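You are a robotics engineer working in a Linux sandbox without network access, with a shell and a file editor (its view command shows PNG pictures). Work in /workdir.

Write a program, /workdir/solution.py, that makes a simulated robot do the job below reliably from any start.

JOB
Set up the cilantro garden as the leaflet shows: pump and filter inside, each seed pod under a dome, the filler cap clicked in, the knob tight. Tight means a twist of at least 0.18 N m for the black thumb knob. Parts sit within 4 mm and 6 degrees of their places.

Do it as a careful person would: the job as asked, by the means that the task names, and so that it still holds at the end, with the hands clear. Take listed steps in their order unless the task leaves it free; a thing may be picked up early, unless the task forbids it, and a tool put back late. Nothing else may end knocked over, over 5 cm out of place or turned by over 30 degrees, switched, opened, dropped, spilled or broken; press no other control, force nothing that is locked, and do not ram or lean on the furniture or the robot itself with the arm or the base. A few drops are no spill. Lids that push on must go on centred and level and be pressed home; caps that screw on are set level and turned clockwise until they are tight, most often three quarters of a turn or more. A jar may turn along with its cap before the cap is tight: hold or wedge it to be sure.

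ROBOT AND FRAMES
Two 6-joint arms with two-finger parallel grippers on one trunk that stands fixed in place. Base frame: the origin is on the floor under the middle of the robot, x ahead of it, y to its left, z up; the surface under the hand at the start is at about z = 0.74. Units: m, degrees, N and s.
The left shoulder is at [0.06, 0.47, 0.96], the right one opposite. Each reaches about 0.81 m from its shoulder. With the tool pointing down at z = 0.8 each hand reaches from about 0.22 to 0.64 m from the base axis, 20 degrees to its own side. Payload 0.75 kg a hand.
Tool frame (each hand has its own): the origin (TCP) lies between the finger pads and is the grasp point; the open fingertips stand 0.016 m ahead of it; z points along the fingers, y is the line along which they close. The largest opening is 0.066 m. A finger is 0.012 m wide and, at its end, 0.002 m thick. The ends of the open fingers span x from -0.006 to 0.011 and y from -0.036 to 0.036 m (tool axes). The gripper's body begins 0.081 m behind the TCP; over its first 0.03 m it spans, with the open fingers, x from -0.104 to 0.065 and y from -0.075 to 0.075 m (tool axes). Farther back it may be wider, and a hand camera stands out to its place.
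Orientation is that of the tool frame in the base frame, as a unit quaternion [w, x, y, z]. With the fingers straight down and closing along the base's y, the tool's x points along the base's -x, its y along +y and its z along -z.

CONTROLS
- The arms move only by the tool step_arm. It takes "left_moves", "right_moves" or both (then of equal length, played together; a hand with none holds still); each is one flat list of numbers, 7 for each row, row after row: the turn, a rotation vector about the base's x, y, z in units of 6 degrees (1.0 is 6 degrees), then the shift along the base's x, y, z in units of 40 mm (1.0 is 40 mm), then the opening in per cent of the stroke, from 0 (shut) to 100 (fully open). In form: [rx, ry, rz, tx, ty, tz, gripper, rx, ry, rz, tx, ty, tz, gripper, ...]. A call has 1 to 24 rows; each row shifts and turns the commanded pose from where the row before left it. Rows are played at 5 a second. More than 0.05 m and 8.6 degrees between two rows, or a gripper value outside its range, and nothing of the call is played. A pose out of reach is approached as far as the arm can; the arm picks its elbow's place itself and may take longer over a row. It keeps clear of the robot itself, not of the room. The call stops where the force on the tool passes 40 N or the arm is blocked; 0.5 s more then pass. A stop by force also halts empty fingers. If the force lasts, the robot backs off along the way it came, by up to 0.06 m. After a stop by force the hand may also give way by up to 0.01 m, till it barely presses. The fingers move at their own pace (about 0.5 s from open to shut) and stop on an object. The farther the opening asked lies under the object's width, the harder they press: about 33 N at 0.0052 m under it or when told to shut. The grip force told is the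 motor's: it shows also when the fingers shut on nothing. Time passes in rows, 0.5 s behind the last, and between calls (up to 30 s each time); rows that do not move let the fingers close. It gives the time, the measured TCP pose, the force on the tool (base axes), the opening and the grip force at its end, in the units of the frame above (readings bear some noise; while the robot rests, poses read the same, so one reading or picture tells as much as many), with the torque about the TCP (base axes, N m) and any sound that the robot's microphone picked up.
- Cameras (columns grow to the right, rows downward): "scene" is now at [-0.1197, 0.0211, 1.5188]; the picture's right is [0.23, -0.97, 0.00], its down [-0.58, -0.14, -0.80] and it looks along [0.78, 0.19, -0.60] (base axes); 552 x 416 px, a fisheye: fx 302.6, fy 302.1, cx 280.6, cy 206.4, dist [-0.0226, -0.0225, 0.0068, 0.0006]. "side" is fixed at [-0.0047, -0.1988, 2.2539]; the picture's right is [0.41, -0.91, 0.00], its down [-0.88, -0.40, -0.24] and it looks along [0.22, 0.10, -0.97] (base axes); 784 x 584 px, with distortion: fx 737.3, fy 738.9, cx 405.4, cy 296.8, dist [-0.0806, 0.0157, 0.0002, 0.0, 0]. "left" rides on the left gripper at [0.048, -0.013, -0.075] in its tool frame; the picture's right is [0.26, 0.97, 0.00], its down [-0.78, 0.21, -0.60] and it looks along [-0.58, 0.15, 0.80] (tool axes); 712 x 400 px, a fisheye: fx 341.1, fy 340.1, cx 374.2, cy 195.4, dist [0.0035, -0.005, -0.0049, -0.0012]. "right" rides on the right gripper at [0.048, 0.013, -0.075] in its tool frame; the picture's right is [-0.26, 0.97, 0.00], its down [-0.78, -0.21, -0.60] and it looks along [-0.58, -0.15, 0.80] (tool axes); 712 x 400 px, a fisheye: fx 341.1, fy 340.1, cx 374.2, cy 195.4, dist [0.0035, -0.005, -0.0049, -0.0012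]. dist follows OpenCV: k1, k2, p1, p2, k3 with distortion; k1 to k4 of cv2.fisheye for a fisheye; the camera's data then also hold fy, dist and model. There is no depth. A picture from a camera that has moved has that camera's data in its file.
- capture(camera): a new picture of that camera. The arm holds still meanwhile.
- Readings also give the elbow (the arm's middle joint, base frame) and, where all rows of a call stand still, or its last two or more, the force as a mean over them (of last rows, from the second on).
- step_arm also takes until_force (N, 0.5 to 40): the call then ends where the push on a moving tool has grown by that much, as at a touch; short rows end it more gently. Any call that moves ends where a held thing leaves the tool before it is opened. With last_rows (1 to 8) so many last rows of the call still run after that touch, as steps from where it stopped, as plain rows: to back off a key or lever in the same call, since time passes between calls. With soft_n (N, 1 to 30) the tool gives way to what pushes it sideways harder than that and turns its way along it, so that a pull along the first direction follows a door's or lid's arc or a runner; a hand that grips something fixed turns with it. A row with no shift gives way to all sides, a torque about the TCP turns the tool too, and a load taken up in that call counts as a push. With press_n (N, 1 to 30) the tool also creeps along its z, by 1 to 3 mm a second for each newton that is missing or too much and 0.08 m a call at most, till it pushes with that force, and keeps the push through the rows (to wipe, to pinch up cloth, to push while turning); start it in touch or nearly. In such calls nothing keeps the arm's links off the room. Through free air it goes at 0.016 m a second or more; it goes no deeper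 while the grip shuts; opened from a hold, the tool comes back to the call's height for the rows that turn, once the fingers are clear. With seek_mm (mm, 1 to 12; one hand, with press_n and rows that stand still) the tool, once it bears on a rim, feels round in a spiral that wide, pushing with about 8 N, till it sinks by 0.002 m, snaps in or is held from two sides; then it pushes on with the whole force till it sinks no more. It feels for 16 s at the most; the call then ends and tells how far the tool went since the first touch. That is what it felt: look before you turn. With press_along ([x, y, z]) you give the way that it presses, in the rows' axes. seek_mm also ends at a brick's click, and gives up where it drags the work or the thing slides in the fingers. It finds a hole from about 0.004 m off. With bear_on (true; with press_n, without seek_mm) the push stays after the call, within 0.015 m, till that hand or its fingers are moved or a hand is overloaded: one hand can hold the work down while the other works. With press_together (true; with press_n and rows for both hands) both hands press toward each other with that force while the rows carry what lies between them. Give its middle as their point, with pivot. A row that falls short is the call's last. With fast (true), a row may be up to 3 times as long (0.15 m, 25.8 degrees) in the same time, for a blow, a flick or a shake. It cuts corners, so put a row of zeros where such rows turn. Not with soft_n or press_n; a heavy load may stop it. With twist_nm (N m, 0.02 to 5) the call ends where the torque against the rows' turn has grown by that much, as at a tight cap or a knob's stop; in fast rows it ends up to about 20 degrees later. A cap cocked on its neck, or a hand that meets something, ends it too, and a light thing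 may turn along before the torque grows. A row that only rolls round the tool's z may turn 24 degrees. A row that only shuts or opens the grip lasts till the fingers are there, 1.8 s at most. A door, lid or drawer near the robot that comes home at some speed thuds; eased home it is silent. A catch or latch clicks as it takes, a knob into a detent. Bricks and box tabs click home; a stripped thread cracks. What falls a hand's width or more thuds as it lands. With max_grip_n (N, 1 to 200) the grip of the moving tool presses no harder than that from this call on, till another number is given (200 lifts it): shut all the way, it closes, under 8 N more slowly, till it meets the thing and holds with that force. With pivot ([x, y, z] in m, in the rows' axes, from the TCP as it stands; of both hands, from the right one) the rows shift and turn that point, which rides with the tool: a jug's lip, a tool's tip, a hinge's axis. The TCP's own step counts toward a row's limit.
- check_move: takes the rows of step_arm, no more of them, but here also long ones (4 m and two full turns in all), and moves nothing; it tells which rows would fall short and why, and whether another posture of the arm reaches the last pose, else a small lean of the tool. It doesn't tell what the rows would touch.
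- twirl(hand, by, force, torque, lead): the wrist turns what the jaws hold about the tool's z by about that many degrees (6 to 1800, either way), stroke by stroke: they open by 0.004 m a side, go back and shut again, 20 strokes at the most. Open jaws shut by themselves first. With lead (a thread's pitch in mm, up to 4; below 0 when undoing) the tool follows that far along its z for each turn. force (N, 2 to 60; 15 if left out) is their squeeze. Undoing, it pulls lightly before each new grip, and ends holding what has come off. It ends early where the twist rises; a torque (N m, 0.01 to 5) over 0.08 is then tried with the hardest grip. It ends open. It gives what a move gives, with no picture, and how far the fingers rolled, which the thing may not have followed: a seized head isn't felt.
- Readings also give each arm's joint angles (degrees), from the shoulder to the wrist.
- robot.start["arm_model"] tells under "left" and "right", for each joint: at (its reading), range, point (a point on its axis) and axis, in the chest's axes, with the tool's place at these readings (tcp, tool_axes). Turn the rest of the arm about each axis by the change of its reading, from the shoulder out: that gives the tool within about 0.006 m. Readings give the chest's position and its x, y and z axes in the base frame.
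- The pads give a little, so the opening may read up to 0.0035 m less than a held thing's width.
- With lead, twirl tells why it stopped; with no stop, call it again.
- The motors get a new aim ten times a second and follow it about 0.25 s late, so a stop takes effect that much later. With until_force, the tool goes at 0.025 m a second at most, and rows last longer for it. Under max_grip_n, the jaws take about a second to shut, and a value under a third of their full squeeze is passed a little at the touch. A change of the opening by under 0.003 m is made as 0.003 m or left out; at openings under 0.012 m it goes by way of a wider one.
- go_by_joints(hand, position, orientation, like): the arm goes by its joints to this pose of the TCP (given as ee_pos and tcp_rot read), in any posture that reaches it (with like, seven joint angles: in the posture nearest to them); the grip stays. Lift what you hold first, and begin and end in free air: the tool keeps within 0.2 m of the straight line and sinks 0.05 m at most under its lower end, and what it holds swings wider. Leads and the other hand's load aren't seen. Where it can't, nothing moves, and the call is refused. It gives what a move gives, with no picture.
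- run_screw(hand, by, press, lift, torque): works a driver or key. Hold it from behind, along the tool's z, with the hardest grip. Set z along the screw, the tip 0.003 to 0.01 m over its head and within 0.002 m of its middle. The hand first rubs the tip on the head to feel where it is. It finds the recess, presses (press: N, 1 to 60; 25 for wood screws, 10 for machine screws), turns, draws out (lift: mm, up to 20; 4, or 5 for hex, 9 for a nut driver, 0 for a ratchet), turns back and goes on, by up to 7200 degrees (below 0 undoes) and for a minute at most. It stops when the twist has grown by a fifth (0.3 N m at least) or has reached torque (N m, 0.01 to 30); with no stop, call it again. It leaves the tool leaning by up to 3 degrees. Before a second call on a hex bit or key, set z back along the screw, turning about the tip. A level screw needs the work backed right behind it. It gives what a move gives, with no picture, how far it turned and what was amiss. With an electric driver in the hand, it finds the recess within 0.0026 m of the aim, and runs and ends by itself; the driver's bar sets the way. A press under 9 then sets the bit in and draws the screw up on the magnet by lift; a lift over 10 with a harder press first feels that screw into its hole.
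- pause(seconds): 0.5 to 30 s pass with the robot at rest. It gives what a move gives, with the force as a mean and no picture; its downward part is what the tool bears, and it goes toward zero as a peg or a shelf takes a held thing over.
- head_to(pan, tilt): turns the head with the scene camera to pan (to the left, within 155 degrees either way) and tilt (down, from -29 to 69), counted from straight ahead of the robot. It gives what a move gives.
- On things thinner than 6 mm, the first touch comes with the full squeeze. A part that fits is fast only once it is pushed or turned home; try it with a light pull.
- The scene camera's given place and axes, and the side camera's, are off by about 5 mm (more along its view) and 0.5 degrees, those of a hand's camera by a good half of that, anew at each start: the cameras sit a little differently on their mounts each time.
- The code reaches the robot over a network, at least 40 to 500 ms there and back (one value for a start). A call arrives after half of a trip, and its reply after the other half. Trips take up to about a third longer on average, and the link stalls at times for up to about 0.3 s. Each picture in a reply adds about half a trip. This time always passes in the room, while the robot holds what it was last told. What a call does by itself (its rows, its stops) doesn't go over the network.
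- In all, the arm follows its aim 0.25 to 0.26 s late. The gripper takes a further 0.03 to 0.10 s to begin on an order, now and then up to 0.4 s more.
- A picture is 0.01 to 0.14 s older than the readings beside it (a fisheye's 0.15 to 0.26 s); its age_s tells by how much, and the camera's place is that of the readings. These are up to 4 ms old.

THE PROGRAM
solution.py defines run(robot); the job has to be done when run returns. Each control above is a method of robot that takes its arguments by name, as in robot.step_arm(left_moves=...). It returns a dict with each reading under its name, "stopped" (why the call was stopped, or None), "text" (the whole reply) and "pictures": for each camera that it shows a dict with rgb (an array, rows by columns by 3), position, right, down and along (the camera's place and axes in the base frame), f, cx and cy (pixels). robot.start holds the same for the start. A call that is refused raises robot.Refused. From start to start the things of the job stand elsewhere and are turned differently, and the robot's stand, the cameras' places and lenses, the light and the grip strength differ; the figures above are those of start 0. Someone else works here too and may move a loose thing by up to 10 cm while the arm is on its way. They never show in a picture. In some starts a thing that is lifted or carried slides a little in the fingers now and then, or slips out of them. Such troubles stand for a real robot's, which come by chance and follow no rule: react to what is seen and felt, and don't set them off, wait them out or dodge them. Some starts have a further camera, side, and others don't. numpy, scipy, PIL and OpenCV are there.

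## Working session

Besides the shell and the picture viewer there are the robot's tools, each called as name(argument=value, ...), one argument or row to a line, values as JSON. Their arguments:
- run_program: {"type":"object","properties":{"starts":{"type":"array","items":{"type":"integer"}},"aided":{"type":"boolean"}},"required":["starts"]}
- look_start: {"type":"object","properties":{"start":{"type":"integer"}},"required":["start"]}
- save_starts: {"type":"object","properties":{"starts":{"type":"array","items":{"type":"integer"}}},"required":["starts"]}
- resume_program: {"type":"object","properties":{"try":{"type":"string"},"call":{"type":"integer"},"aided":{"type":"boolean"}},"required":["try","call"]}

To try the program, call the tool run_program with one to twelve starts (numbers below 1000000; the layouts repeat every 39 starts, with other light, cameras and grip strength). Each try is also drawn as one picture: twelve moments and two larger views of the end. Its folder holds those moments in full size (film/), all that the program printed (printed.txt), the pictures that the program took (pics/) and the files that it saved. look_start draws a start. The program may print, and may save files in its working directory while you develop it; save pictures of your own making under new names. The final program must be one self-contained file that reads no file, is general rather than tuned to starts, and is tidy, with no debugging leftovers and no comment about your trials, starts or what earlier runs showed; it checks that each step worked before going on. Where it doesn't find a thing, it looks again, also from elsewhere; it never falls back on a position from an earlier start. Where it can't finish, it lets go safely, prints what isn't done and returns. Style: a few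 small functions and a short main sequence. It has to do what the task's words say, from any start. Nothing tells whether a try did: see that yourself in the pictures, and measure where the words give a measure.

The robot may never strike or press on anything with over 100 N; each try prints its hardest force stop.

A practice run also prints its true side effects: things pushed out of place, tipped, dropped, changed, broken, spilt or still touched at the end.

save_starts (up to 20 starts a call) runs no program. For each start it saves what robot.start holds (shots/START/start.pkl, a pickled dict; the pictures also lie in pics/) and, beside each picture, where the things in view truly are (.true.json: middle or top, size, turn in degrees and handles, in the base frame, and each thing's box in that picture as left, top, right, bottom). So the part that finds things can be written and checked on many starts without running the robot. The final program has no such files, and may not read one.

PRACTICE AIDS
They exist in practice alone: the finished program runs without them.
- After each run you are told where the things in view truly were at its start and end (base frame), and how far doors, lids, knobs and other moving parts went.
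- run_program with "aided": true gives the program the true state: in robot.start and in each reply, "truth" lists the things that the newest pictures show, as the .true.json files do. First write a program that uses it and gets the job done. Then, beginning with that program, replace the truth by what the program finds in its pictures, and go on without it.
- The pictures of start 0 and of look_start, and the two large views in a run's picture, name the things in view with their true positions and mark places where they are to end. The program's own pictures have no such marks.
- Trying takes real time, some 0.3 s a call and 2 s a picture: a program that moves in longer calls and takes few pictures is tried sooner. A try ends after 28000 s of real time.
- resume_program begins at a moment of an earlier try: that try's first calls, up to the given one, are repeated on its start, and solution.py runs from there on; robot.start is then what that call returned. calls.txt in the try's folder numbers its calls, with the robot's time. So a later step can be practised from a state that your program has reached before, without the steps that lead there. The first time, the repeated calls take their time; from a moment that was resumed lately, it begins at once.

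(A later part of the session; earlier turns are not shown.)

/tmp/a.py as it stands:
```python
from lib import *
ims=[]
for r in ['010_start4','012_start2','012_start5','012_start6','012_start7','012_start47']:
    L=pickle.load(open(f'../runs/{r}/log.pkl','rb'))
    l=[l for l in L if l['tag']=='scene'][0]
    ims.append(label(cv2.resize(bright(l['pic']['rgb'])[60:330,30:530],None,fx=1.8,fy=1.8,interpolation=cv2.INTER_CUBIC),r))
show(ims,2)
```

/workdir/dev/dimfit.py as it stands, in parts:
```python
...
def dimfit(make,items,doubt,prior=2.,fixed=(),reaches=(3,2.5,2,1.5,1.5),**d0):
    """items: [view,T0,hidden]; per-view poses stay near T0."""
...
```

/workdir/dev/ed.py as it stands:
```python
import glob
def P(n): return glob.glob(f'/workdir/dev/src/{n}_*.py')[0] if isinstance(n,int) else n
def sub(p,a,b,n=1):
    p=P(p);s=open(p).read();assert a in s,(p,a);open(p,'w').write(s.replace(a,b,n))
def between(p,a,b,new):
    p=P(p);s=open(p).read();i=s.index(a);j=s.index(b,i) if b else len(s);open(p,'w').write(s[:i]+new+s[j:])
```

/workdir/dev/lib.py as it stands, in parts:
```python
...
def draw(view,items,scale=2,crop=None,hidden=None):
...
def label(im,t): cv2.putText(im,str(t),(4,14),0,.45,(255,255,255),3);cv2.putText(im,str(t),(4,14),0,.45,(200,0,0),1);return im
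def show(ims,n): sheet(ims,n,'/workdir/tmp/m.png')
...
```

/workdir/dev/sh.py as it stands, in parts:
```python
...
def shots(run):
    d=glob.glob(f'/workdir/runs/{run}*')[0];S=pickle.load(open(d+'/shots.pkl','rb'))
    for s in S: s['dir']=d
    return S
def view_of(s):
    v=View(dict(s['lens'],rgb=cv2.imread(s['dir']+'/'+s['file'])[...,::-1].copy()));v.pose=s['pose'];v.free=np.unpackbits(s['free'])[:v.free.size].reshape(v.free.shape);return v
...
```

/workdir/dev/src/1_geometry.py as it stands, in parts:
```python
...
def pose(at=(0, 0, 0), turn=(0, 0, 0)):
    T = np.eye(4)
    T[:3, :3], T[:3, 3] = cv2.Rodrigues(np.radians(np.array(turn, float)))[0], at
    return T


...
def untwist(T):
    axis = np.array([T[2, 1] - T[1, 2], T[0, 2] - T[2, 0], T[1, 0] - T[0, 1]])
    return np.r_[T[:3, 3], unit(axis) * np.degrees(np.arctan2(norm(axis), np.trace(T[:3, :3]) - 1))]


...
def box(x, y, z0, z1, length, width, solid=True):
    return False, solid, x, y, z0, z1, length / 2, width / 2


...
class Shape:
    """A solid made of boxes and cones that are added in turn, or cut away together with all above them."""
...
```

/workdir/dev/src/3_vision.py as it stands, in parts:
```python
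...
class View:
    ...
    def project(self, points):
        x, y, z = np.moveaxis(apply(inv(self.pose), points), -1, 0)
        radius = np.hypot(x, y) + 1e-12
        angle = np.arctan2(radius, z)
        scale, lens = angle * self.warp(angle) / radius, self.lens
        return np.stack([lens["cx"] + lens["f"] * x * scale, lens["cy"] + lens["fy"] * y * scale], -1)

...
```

View /workdir/runs/021_start9/film.png

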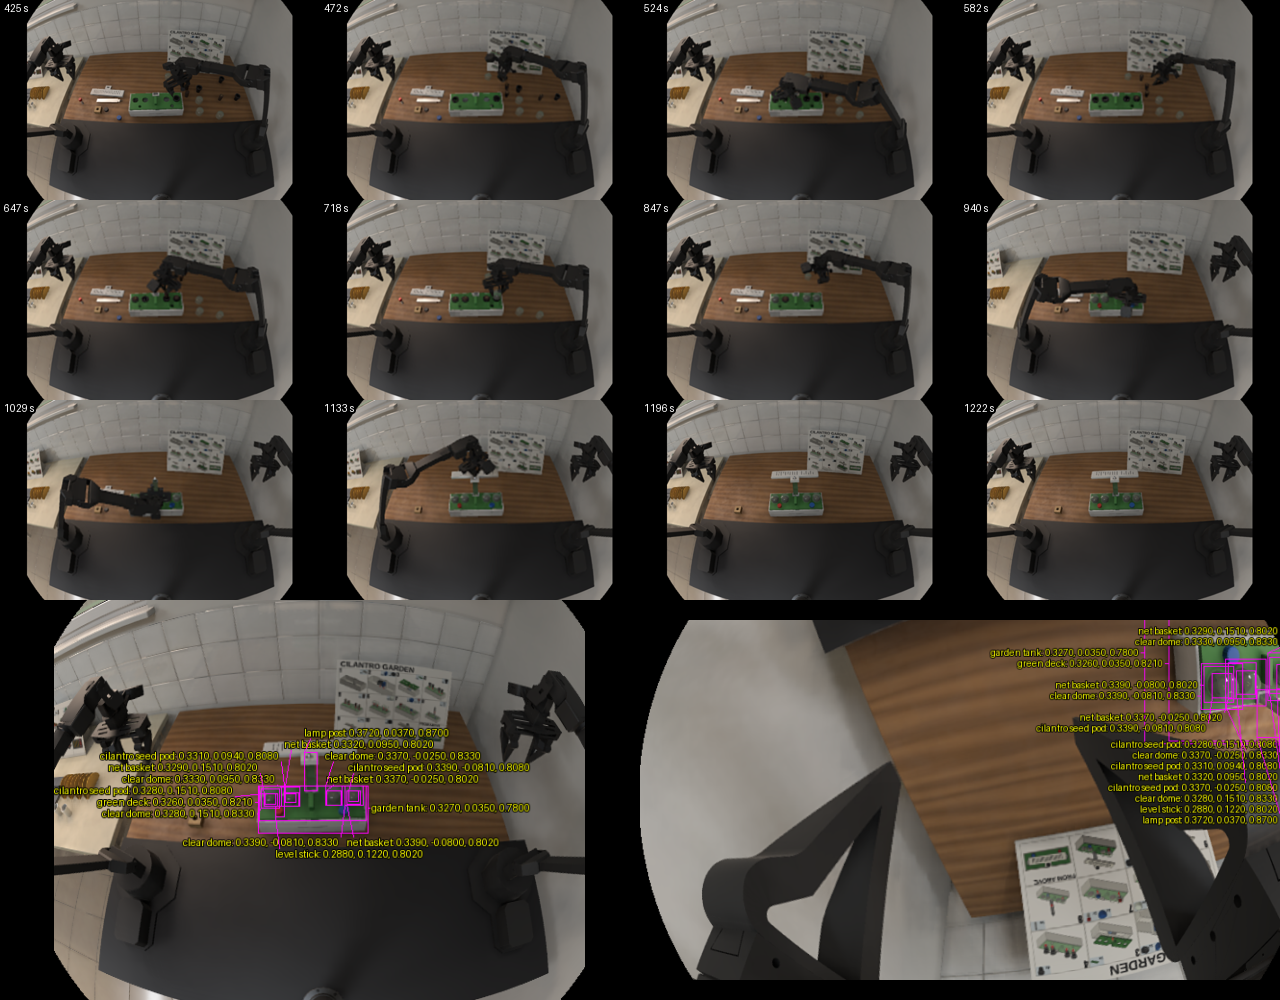

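```bash
cd /workdir/dev; . ~/.env; python sh.py 021_start9 627 638 647 650 s=1.6 k=2; grep -A1 -E "^(639|640|641|642) " ../runs/021_start9/spy.txt | cut -c1-700
```

```text
639 1106.5 real 3.1 step_arm {'left_moves': 1}
    clock: 1106.5 | left_ee_pos: [0.371, 0.0382, 0.9867] | left_tcp_rot: [-0.013, 0.692, 0.722, -0.015] | left_force: [4.4, -6.6, 1.4] | left_torque: [0.0, 0.0, -0.05] | left_finger_gap: 0.0275 | left_grip_force: 33.2 | left_joint angles: [53.5, 39.9, 0.0, 43.5, 1.9, 97.7, -33.9] | right_ee_pos: [0.2432, -0.4163, 1.1151] | right_tcp_rot: [-0.031, 0.015, 0.999, -0.004] | right_force: [0.1, 0.7, 0.5] | right_torque: [-0.02, 0.0, -0.01] | right_finger_gap: 0.066 | right_grip_force: 0.2 | right_joint angles: [15.7, -28.4, 0.0, 106.5, 0.6, 105.5, 17.5] | left joints allow a turn about the tool's z of: [140.0, -200.0]
640 1108.7 real 9.3 step_arm {'left_moves': 8}
    clock: 1108.7 | left_ee_pos: [0.3702, 0.0387, 0.9811] | left_tcp_rot: [0.003, 0.69, 0.723, -0.011] | left_force: [1.3, -1.7, 9.8] | left_mean force: [1.58, -2.29, 10.25] | left_torque: [0.06, -0.05, 0.03] | left_finger_gap: 0.0272 | left_grip_force: 33.0 | left_joint angles: [53.8, 37.5, 0.0, 48.8, 1.2, 93.1, -33.5] | right_ee_pos: [0.2432, -0.4163, 1.1151] | right_tcp_rot: [-0.031, 0.015, 0.999, -0.004] | right_force: [-0.7, 0.2, 0.4] | right_mean force: [-0.09, -0.05, -0.12] | right_torque: [0.01, -0.01, -0.01] | right_finger_gap: 0.066 | right_grip_force: 0.1 | right_joint angles: [15.7, -28.4, 0.0, 106.5, 0.6, 105.5, 17.5] | left joints allow a turn about the tool's z of: [140.0, -20
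641 1110.7 real 9.8 step_arm {'left_moves': 6}
    clock: 1110.7 | left_ee_pos: [0.3696, 0.0405, 0.9813] | left_tcp_rot: [0.002, 0.69, 0.724, -0.008] | left_force: [1.5, -1.6, -0.5] | left_torque: [-0.03, 0.02, -0.04] | left_finger_gap: 0.0272 | left_grip_force: 32.9 | left_joint angles: [53.9, 37.2, 0.0, 49.4, 0.8, 93.1, -33.3] | right_ee_pos: [0.2432, -0.4163, 1.1151] | right_tcp_rot: [-0.031, 0.015, 0.999, -0.004] | right_force: [0.5, 0.1, -0.6] | right_torque: [0.01, -0.03, 0.0] | right_finger_gap: 0.066 | right_grip_force: 0.1 | right_joint angles: [15.7, -28.4, 0.0, 106.5, 0.6, 105.5, 17.5] | left joints allow a turn about the tool's z of: [140.0, -200.0]
642 1133.3 real 56.0 twirl {'hand': 'left', 'by': 1080, 'force': 15, 'torque': 0.3, 'lead': 0.8}
    clock: 1133.3 | left_ee_pos: [0.371, 0.0399, 0.9761] | left_tcp_rot: [0.012, 0.924, 0.382, -0.006] | left_force: [1.9, -0.8, 1.8] | left_mean force: [1.51, -1.93, 1.7] | left_torque: [0.02, 0.02, -0.03] | left_finger_gap: 0.0047 | left_grip_force: 14.5 | left_joint angles: [53.8, 36.7, 0.0, 51.3, 0.9, 90.9, -81.3] | right_ee_pos: [0.2432, -0.4163, 1.1151] | right_tcp_rot: [-0.031, 0.015, 0.999, -0.004] | right_force: [-0.1, 0.0, 0.5] | right_mean force: [0.06, 0.09, -0.22] | right_torque: [-0.03, -0.01, 0.0] | right_finger_gap: 0.066 | right_grip_force: 0.0 | right_joint angles: [15.7, -28.4, 0.0, 106.5, 0.6, 105.5, 17.5] | heard: thud | fingers rolled: 120.0 | strokes: 2 | stopped: the 
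```

View /workdir/tmp/m.png

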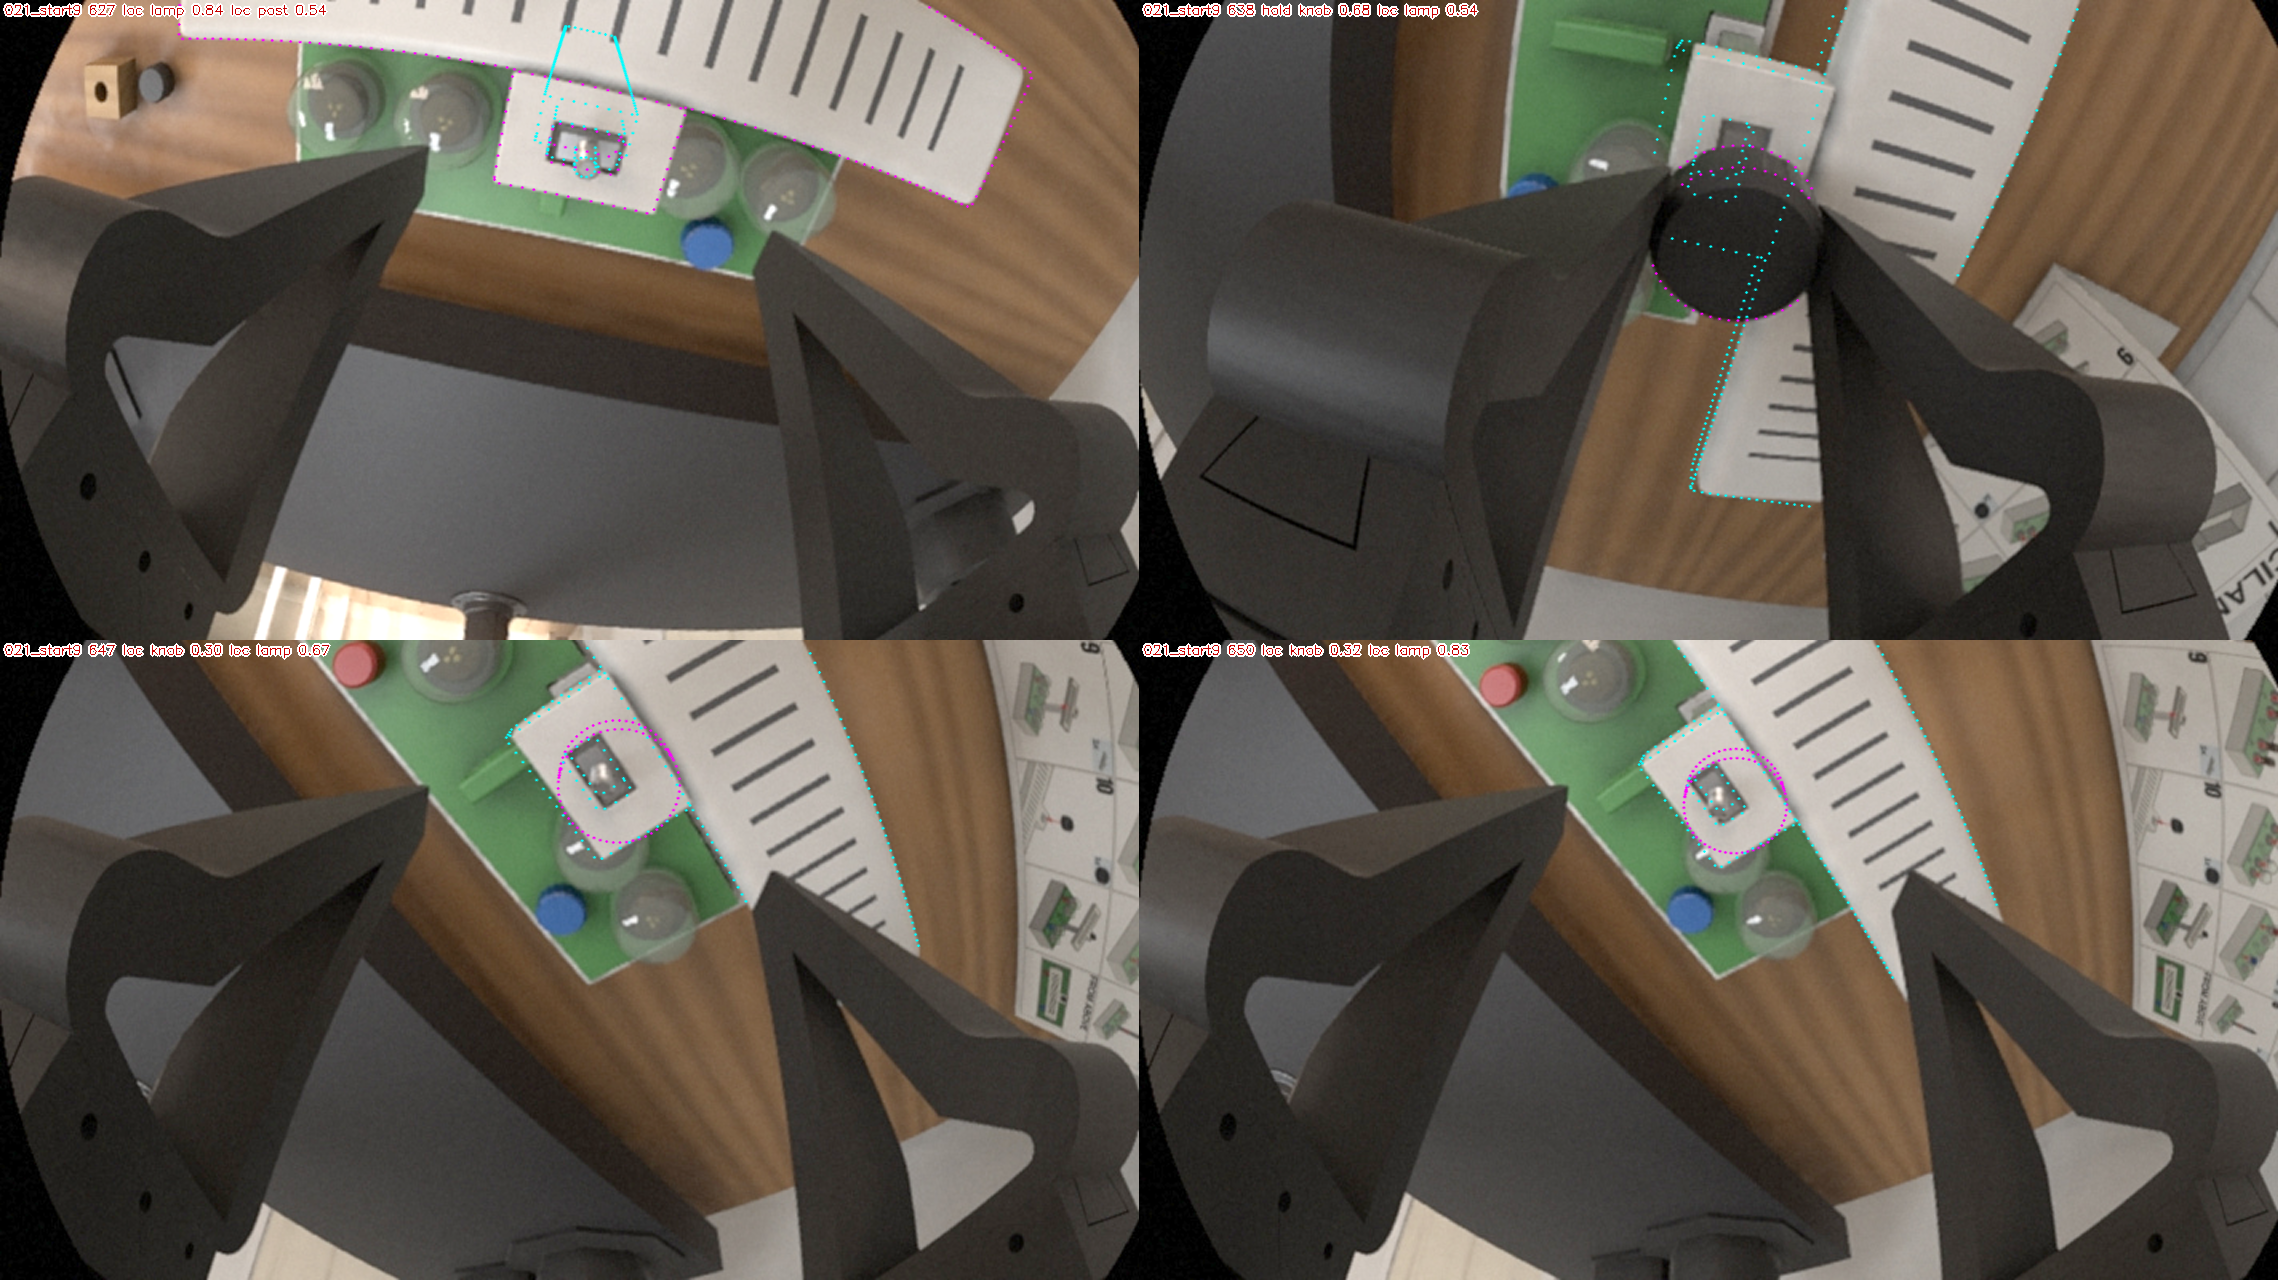

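```bash
cd /workdir/dev; . ~/.env; python sh.py 021_start9 627 647 650 605 s=5 c=700x600 k=2 raw=1; cp ../tmp/m.png ../tmp/m2.png;  python sh.py 021_start9 627 647 650 605 s=5 c=700x600 k=2; cat dimfit.py
```

```text
from calib import *
def dimfit(make,items,doubt,prior=2.,fixed=(),reaches=(3,2.5,2,1.5,1.5),**d0):
    """items: [view,T0,hidden]; per-view poses stay near T0."""
    d0={**{k:p.default for k,p in inspect.signature(make).parameters.items()},**d0}
    keys=[k for k in d0 if k not in fixed];d=dict(d0);pr=(np.array(doubt)+1e-7)**-2;out=[]
    for reach in reaches:
        sh=make(**d);shs=[make(**{**d,k:d[k]+.02}) for k in keys];H=np.eye(len(keys))/prior**2;g=np.array([(d0[k]-d[k])/prior**2 for k in keys]);sc=[];out=[]
        for v,T0,h in items:
            fr=pose(apply(T0,sh.middle));T,s,_=v.fit(sh,T0,doubt,None,h,fr,reaches=(4,3,reach,reach))
            if s<.3:continue
            P,D=v.edges(sh,T,h);uv,n=v.normals(P,D);off,w=v.nearest_edges(uv,n,reach);sc.append(s);w=w/(4+(off*6/reach)**2);out.append((v,T,h,s))
            J=np.einsum('ni,nij->nj',n,v.rates(P,fr));K=[];x=untwist(inv(fr)@T@inv(T0)@fr)
            for s2 in shs:
                Q,E=s2.outline(apply(inv(T),v.pose[:3,3]));Q=apply(T,Q);E=E@T[:3,:3].T
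                i=np.argmin((P*P).sum(1)[:,None]+(Q*Q).sum(1)-2*P@Q.T+1e-5*(1-np.abs(D@E.T)),1)
                dd=Q[i]-P;dd-=D*(dd*D).sum(1,keepdims=True);dd[norm(dd,axis=1)>.6e-4]=0
                K.append(((v.project(P+dd)-uv)*n).sum(1)/.02)
            K=np.array(K).T;A=inv(J.T@(J*w[:,None])+np.diag(pr));B=K.T@(J*w[:,None])
            H+=K.T@(K*w[:,None])-B@A@B.T;g+=K.T@(w*off)-B@A@(J.T@(w*off)-pr*x)
        for k,e in zip(keys,np.linalg.solve(H,g)):d[k]+=float(np.clip(e,-2,2))
    print(make.__name__,len(sc),np.round(np.median(sc),2),' '.join('%s=%.1f(%.2f)'%(k,d[k],e) for k,e in zip(keys,np.sqrt(np.diag(inv(H))))))
    return make(**d),out
def known(V,name,far,most=40):
    it=[]
    for v in V:
        for n,T in v.items:
            if n==name and norm(T[:3,3]-v.pose[:3,3])<far:
                h=hider([(SH[m],U) for m,U in v.items if U is not T]);k=len(v.edges(SH[n],T,h)[0])/len(SH[n].outline(apply(inv(T),v.pose[:3,3]))[0])
                if k>(.4 if n in('tank','deck') else .9): it.append((norm(T[:3,3]-v.pose[:3,3]),[v,T,h]))
    return [i for _,i in sorted(it,key=lambda x:x[0])[:most]]
```

View /workdir/tmp/m2.png

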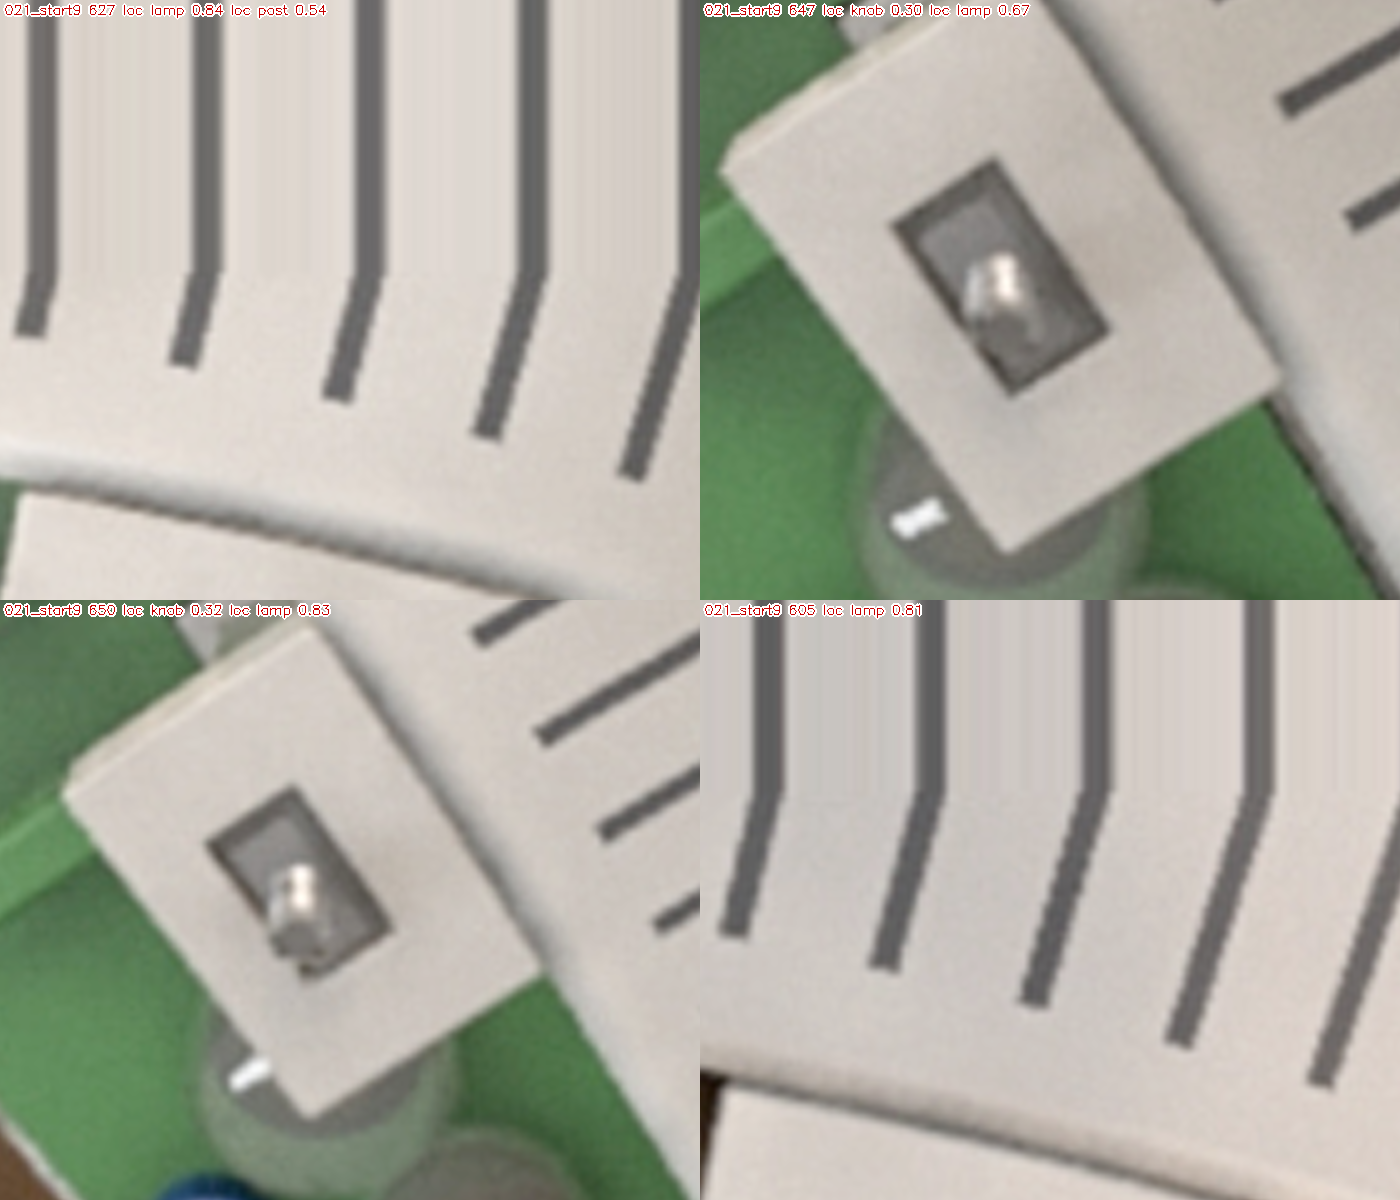

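```bash
cd /workdir/dev; cat fitdims.py; cat e.py; cat a.py | head -40
```

```text
from dimfit import *
def items(name,far,most=40,vis=.8,starts=(4,2,5,6,7,47,48)):
    it=[]
    for st in starts:
        V,T,_=SV[st]
        for t in T:
            if t.kind.name==name:
                h=hidden_by([u for u in T if u is not t])
                for v in V[1:]:
                    d=norm(t.middle()-v.pose[:3,3])
                    if d<far and len(v.edges(t.shape,t.pose,h)[0])>vis*len(t.shape.outline(apply(inv(t.pose),v.pose[:3,3]))[0]): it.append((d,[v,t.pose,h]))
    return [i for _,i in sorted(it,key=lambda x:x[0])[:most]]
SV={st:surveyed(st) for st in (4,2,5,6,7,47,48)}
def post(W=26,t=14,L=155,tw=18,tt=10,tl=14,d=6,sl=12): return Shape(box(0,t/2-7,0,L,W,t),box(0,t/2-7,L,L+tl,tw,tt),cone(0,t/2-7,L+tl,L+tl+sl,d),step=3)
def lamp(L=248,W=52,h=14,cy=-44,cw=44,cd=14,cz=14,hx=19,hy=11): return Shape(box(0,cy,0,h,L,W),box(0,(cd+cy)/2,0,cz,cw,cd-cy),box(0,0,0,cz,hx,hy,False),step=3)
if __name__=='__main__':
  ims=[]
  for f,n,kw in ((post,'post',{}),(lamp,'lamp',{}),(knob,'knob',dict(d=21,z=4.5,D=30,h=16)),(cap,'cap',dict(d=20,z=8,D=28,h=19)),(gauge,'gauge',dict(d=16,z=42,D=24,h=56))):
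    sh,out=dimfit(f,items(n,.45,24,.55 if n=='lamp' else .8),[.004,.004,.0007,.3,.3,2],reaches=(4,4,3,2.5,2,1.5),**kw)
    for v,T,h,s in out[:(4 if n in('post','lamp') else 0)]: ims.append(draw(v,[(sh,T)],2,(500,330),h))
  show(ims,4)
from ed import *
sub(4,'FRICTION = np.array([0.22, 0.65, 0.3, 0.08, 0.08, 0.2])\n','FRICTION, FRICTION_BY_REACH = np.array([0.24, 0.1, 0.34, 0.12, 0.1, 0.24]), np.array([0, 1.38, 0, 0, 0, 0])\n')
sub(4,'''            moved = np.abs(q - last) > np.where((q - last) * self.lead > 0, 0, 0.03 + FRICTION / 5)
            self.lead, last = np.where(moved, np.sign(q - last) * FRICTION, self.lead), np.where(moved, q, last)
''','''            friction = FRICTION + FRICTION_BY_REACH * norm((backed(forward(self.side, q), WRIST)[:3, 3] - shoulder(self.side))[:2])
            moved = np.abs(q - last) > np.where((q - last) * self.lead > 0, 0, 0.03 + friction / 12)
            self.lead, last = np.where(moved, np.sign(q - last) * friction, self.lead), np.where(moved, q, last)
''')
sub('fake.py','lib.FRICTION=FRICTION*1e-3','lib.FRICTION=FRICTION*1e-3;lib.FRICTION_BY_REACH=0')
sub(6,'''def backed(T, way=HOVER):
    return T @ pose((0, 0, -way))


''','')
sub(1,'def heading(','''def backed(T, way):
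    return T @ pose((0, 0, -way))


def heading(''')
sub(6,'backed(thing.pose @ tool))','backed(thing.pose @ tool, HOVER))')
sub(6,'backed(arm.hand()))','backed(arm.hand(), HOVER))')
sub(2,'box(0, 44.1, 15, 80, 27, 14.7, False)','box(0, 44.1, 42, 80, 27, 14.7, False)')
sub(2,'TANK, [(0, 44.1, 15)]','TANK, [(0, 44.1, 42)]')
sub(2,'depth=65, push=6','depth=38, push=6')
sub(2,'entry(65,','entry(38,')
between(2,'BASKET = Kind','GAUGE =','''BASKET = Kind("basket", "dark", ROUND, Shape(
    cone(0, 0, 0, 34, 25, 33.4), cone(0, 0, 34, 43.8, 41), cone(0, 0, 4, 43.8, 20, 27.8, False)),
    DECK, [(x, 8, -26.3) for x in HOLES], [(0, 0, 39, 0, 41)], depth=34, drop=6, squeeze=20)
POD = Kind("pod", "brown", ROUND, Shape(cone(0, 0, 0, 46.3, 20.6, 26.2)),
           DECK, [(x, 8, -22.7) for x in HOLES], [(0, 0, 40, 0, 26)], depth=40, drop=9, squeeze=15)
DOME = Kind("dome", "clear", ROUND, Shape(
    cone(0, 0, 0, 27, 48), cone(0, 0, 27, 31, 48, 43.5), cone(0, 0, 31, 35, 43.5, 32), cone(0, 0, 35, 37.7, 32, 15),
    smooth=True), DECK, [(x, 8, 7.7) for x in HOLES], [(0, 0, 16, 0, 47.5)], depth=16, drop=1, squeeze=15,
    entries=[entry(10, (22, 0), (9, 0), -2)])
''')
sub(2,'''Shape(cone(0, 0, 0, 7.5, 20), cone(0, 0, 7.5, 18.5, 28.2)),
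           DECK, [(88, -35, 0.2)], [(0, 0, 16, 0, 28)], depth=7.5, push=22, entries=[entry(7.5,''','''Shape(cone(0, 0, 0, 8, 20), cone(0, 0, 8, 19, 28.2)),
           DECK, [(88, -35, 0.5)], [(0, 0, 16, 0, 28)], depth=7.5, push=22, entries=[entry(7.2,''')
sub(2,'depth=0, push=0, drop=0','depth=0, push=1.5, drop=0')
sub(2,'''sinks by depth into its seat and is either pushed home with push (N) or let go drop
    above it.''','''sinks by depth into its seat, is pushed with push (N) and is let go drop
    above home.''')
sub(6,'''*[(tool(kind.drop), (0, 0, -kind.push))] * (2 * bool(kind.push)), pace=0.007)''','''*[(tool(kind.drop), (0, 0, -kind.push))] * 2, pace=0.007)''')
sub(6,'0.002 if kind.push else 0.004)','0.004 if kind.drop else 0.0025)')
sub(6,'''            if kind.push:
                arm.work((arm.hand(), (0, 0, -1)))
''','''            if not kind.drop:
                arm.work((arm.hand(), (0, 0, -1)))
''')
sub(6,'''            if kind is KNOB and at_home:
                place[LEANS != 0] = NO_WAY
''','''            if at_home:
                place[LEANS != 0 if kind is KNOB else tools[0, :, 2, 0] < -0.55] = NO_WAY
''')
sub(6,'return T if share > 0.35 else None','return T if share > (0.25 if thing.kind is DOME else 0.35) else None')
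sub(7,'BENCH = 0.325 + 0.02j','BENCH = 0.315 + 0.03j')
sub(7,'''    return np.abs(place - BENCH) + 0.12 * np.abs(turn.real)
''','''    socket = np.abs(place + 0.044j * turn - complex(*shoulder("left")[:2]))
    return np.abs(place - BENCH) + 0.12 * np.abs(turn.real) + 2 * np.maximum(0, socket - 0.54)
''')
sub(6,'''    view = look(world, arm)
    locate(world, view, thing, loose=True)
    locate(world, view, base)
''','''    check_seat(world, arm, thing, base)
''')
sub(6,'def install(','''def check_seat(world, arm, thing, base):
    """Looks whether a thing sits at its home. If it does not, it counts as loose again."""
    for _ in range(2):
        view = look(world, arm)
        seen, under = locate(world, view, thing, loose=True), locate(world, view, base)
        if seen is not None:
            miss = inv((base.pose if under is None else under) @ thing.seat) @ seen
            DBG("seat", thing.kind.name, mm(miss), "%.1f" % (1e3 * norm(apply(miss, thing.shape.middle) - thing.shape.middle)))
            if norm(apply(miss, thing.shape.middle) - thing.shape.middle) < 0.004 and lean(miss) < 6:
                return
        arm.line(lifted(arm, arm.hand(), arm.hand()[2, 3] + 0.02) @ pose((0.015, 0, 0)))
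    thing.home = thing.seat = None
    raise Trouble(f"the {thing.kind.name} does not sit in its place", thing)


def install(''')
sub('harness.py',"if out.get('stopped') or out.get('sound') or out.get('sounds'): print('   call', s.n, name, brief, 'stopped', out.get('stopped'), 'sound', out.get('sound') or out.get('sounds'))","if out.get('stopped') or 'heard' in out['text'] or 'out of reach' in out['text']: print('   call', s.n, name, [l[:150] for l in out['text'].split('\\n') if l.startswith(('heard', 'stopped')) or 'out of reach' in l], {k: out[k] for k in out if 'heard' in k})")
between('harness.py',"            new = [k for k in out","            return out","")
sub('fake.py','lib.rehearse=','lib.check_seat=lib.rehearse=')
from lib import *
ims=[]
for st in (9,2,5):
    L=pickle.load(open(f'../runs/020_start{st}/probe.pkl','rb'))
    for side in SIGN:
        R=[r for r in L if r['side']==side and r['tag']!='far']
        print(st,side,'creep',np.array([r['q2']-r['q'] for r in R if r['tag']=='wait']).std(0).round(2))
        for p in range(3):
            G=R[14*p:14*p+14];d=np.array([r['q']-r['before'] for r in G]);e=np.array([r['aim']-r['q'] for r in G])
            tau=np.array([jac(side,r['q2']).T@np.r_[r['F'],r['T']] for r in G])
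            print('   ',' | '.join('%5.2f %5.2f ±%.2f'%(np.mean(e[d[:,j]>.3,j]),np.mean(e[d[:,j]<-.3,j]),np.std(np.r_[e[d[:,j]>.3,j]-np.mean(e[d[:,j]>.3,j]),e[d[:,j]<-.3,j]-np.mean(e[d[:,j]<-.3,j])])) for j in range(6)))
        if st!=5:
          for j in range(6):
            S=[]
            for p in range(3):
                G=R[14*p:14*p+14];S.append(([ (r['aim']-r['before'])[j] for r in G],[(r['aim']-r['q'])[j] for r in G],1))
            ims.append(panel(S,f'{st} {side} j{j+1}',w=300,h=220))
show(ims,6)
```

```bash
cd /workdir/dev; . ~/.env; cat > a.py <<'E'
from dimfit import *
import sh as S_
from lib import *
S=S_.shots('021_start9')
def lamp(L=251,y0=-68,y1=-17,h=11.5,cw=44.5,cd=14.4,cz=13.8,hx=19.2,hy=11): return Shape(box(0,(y0+y1)/2,0,h,L,y1-y0),box(0,(cd+y1)/2,0,cz,cw,cd-y1),box(0,0,0,cz,hx,hy,False),step=2)
it=[]
for n in (627,647,650,605,638,614):
    s=[s for s in S if s['n']==n and s['items'] and s['items'][0][0]=='lamp'][-1];v=S_.view_of(s);T=s['items'][0][1]
    if n==638:
        T=pose((.002,.002,0))@T
    it.append([v,T,None])
sh,out=dimfit(lamp,it,[.004,.004,.002,1,1,2],reaches=(4,4,3,2.5,2,1.5))
ims=[]
for v,T,h,s in out:
    im=draw(v,[(sh,T)],4);c=v.project(T[:3,3])*4;ims.append(label(cv2.getRectSubPix(im,(700,600),(float(c[0]),float(c[1]))),'%.2f %s'%(s,untwist(T).round(4))))
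show(ims,3)
E
python a.py
```

```text
lamp 6 0.86 L=250.4(1.35) y0=-67.0(0.36) y1=-16.0(0.15) h=10.8(0.50) cw=44.0(0.30) cd=14.3(0.17) cz=14.9(0.45) hx=19.1(0.27) hy=11.3(0.21)
```

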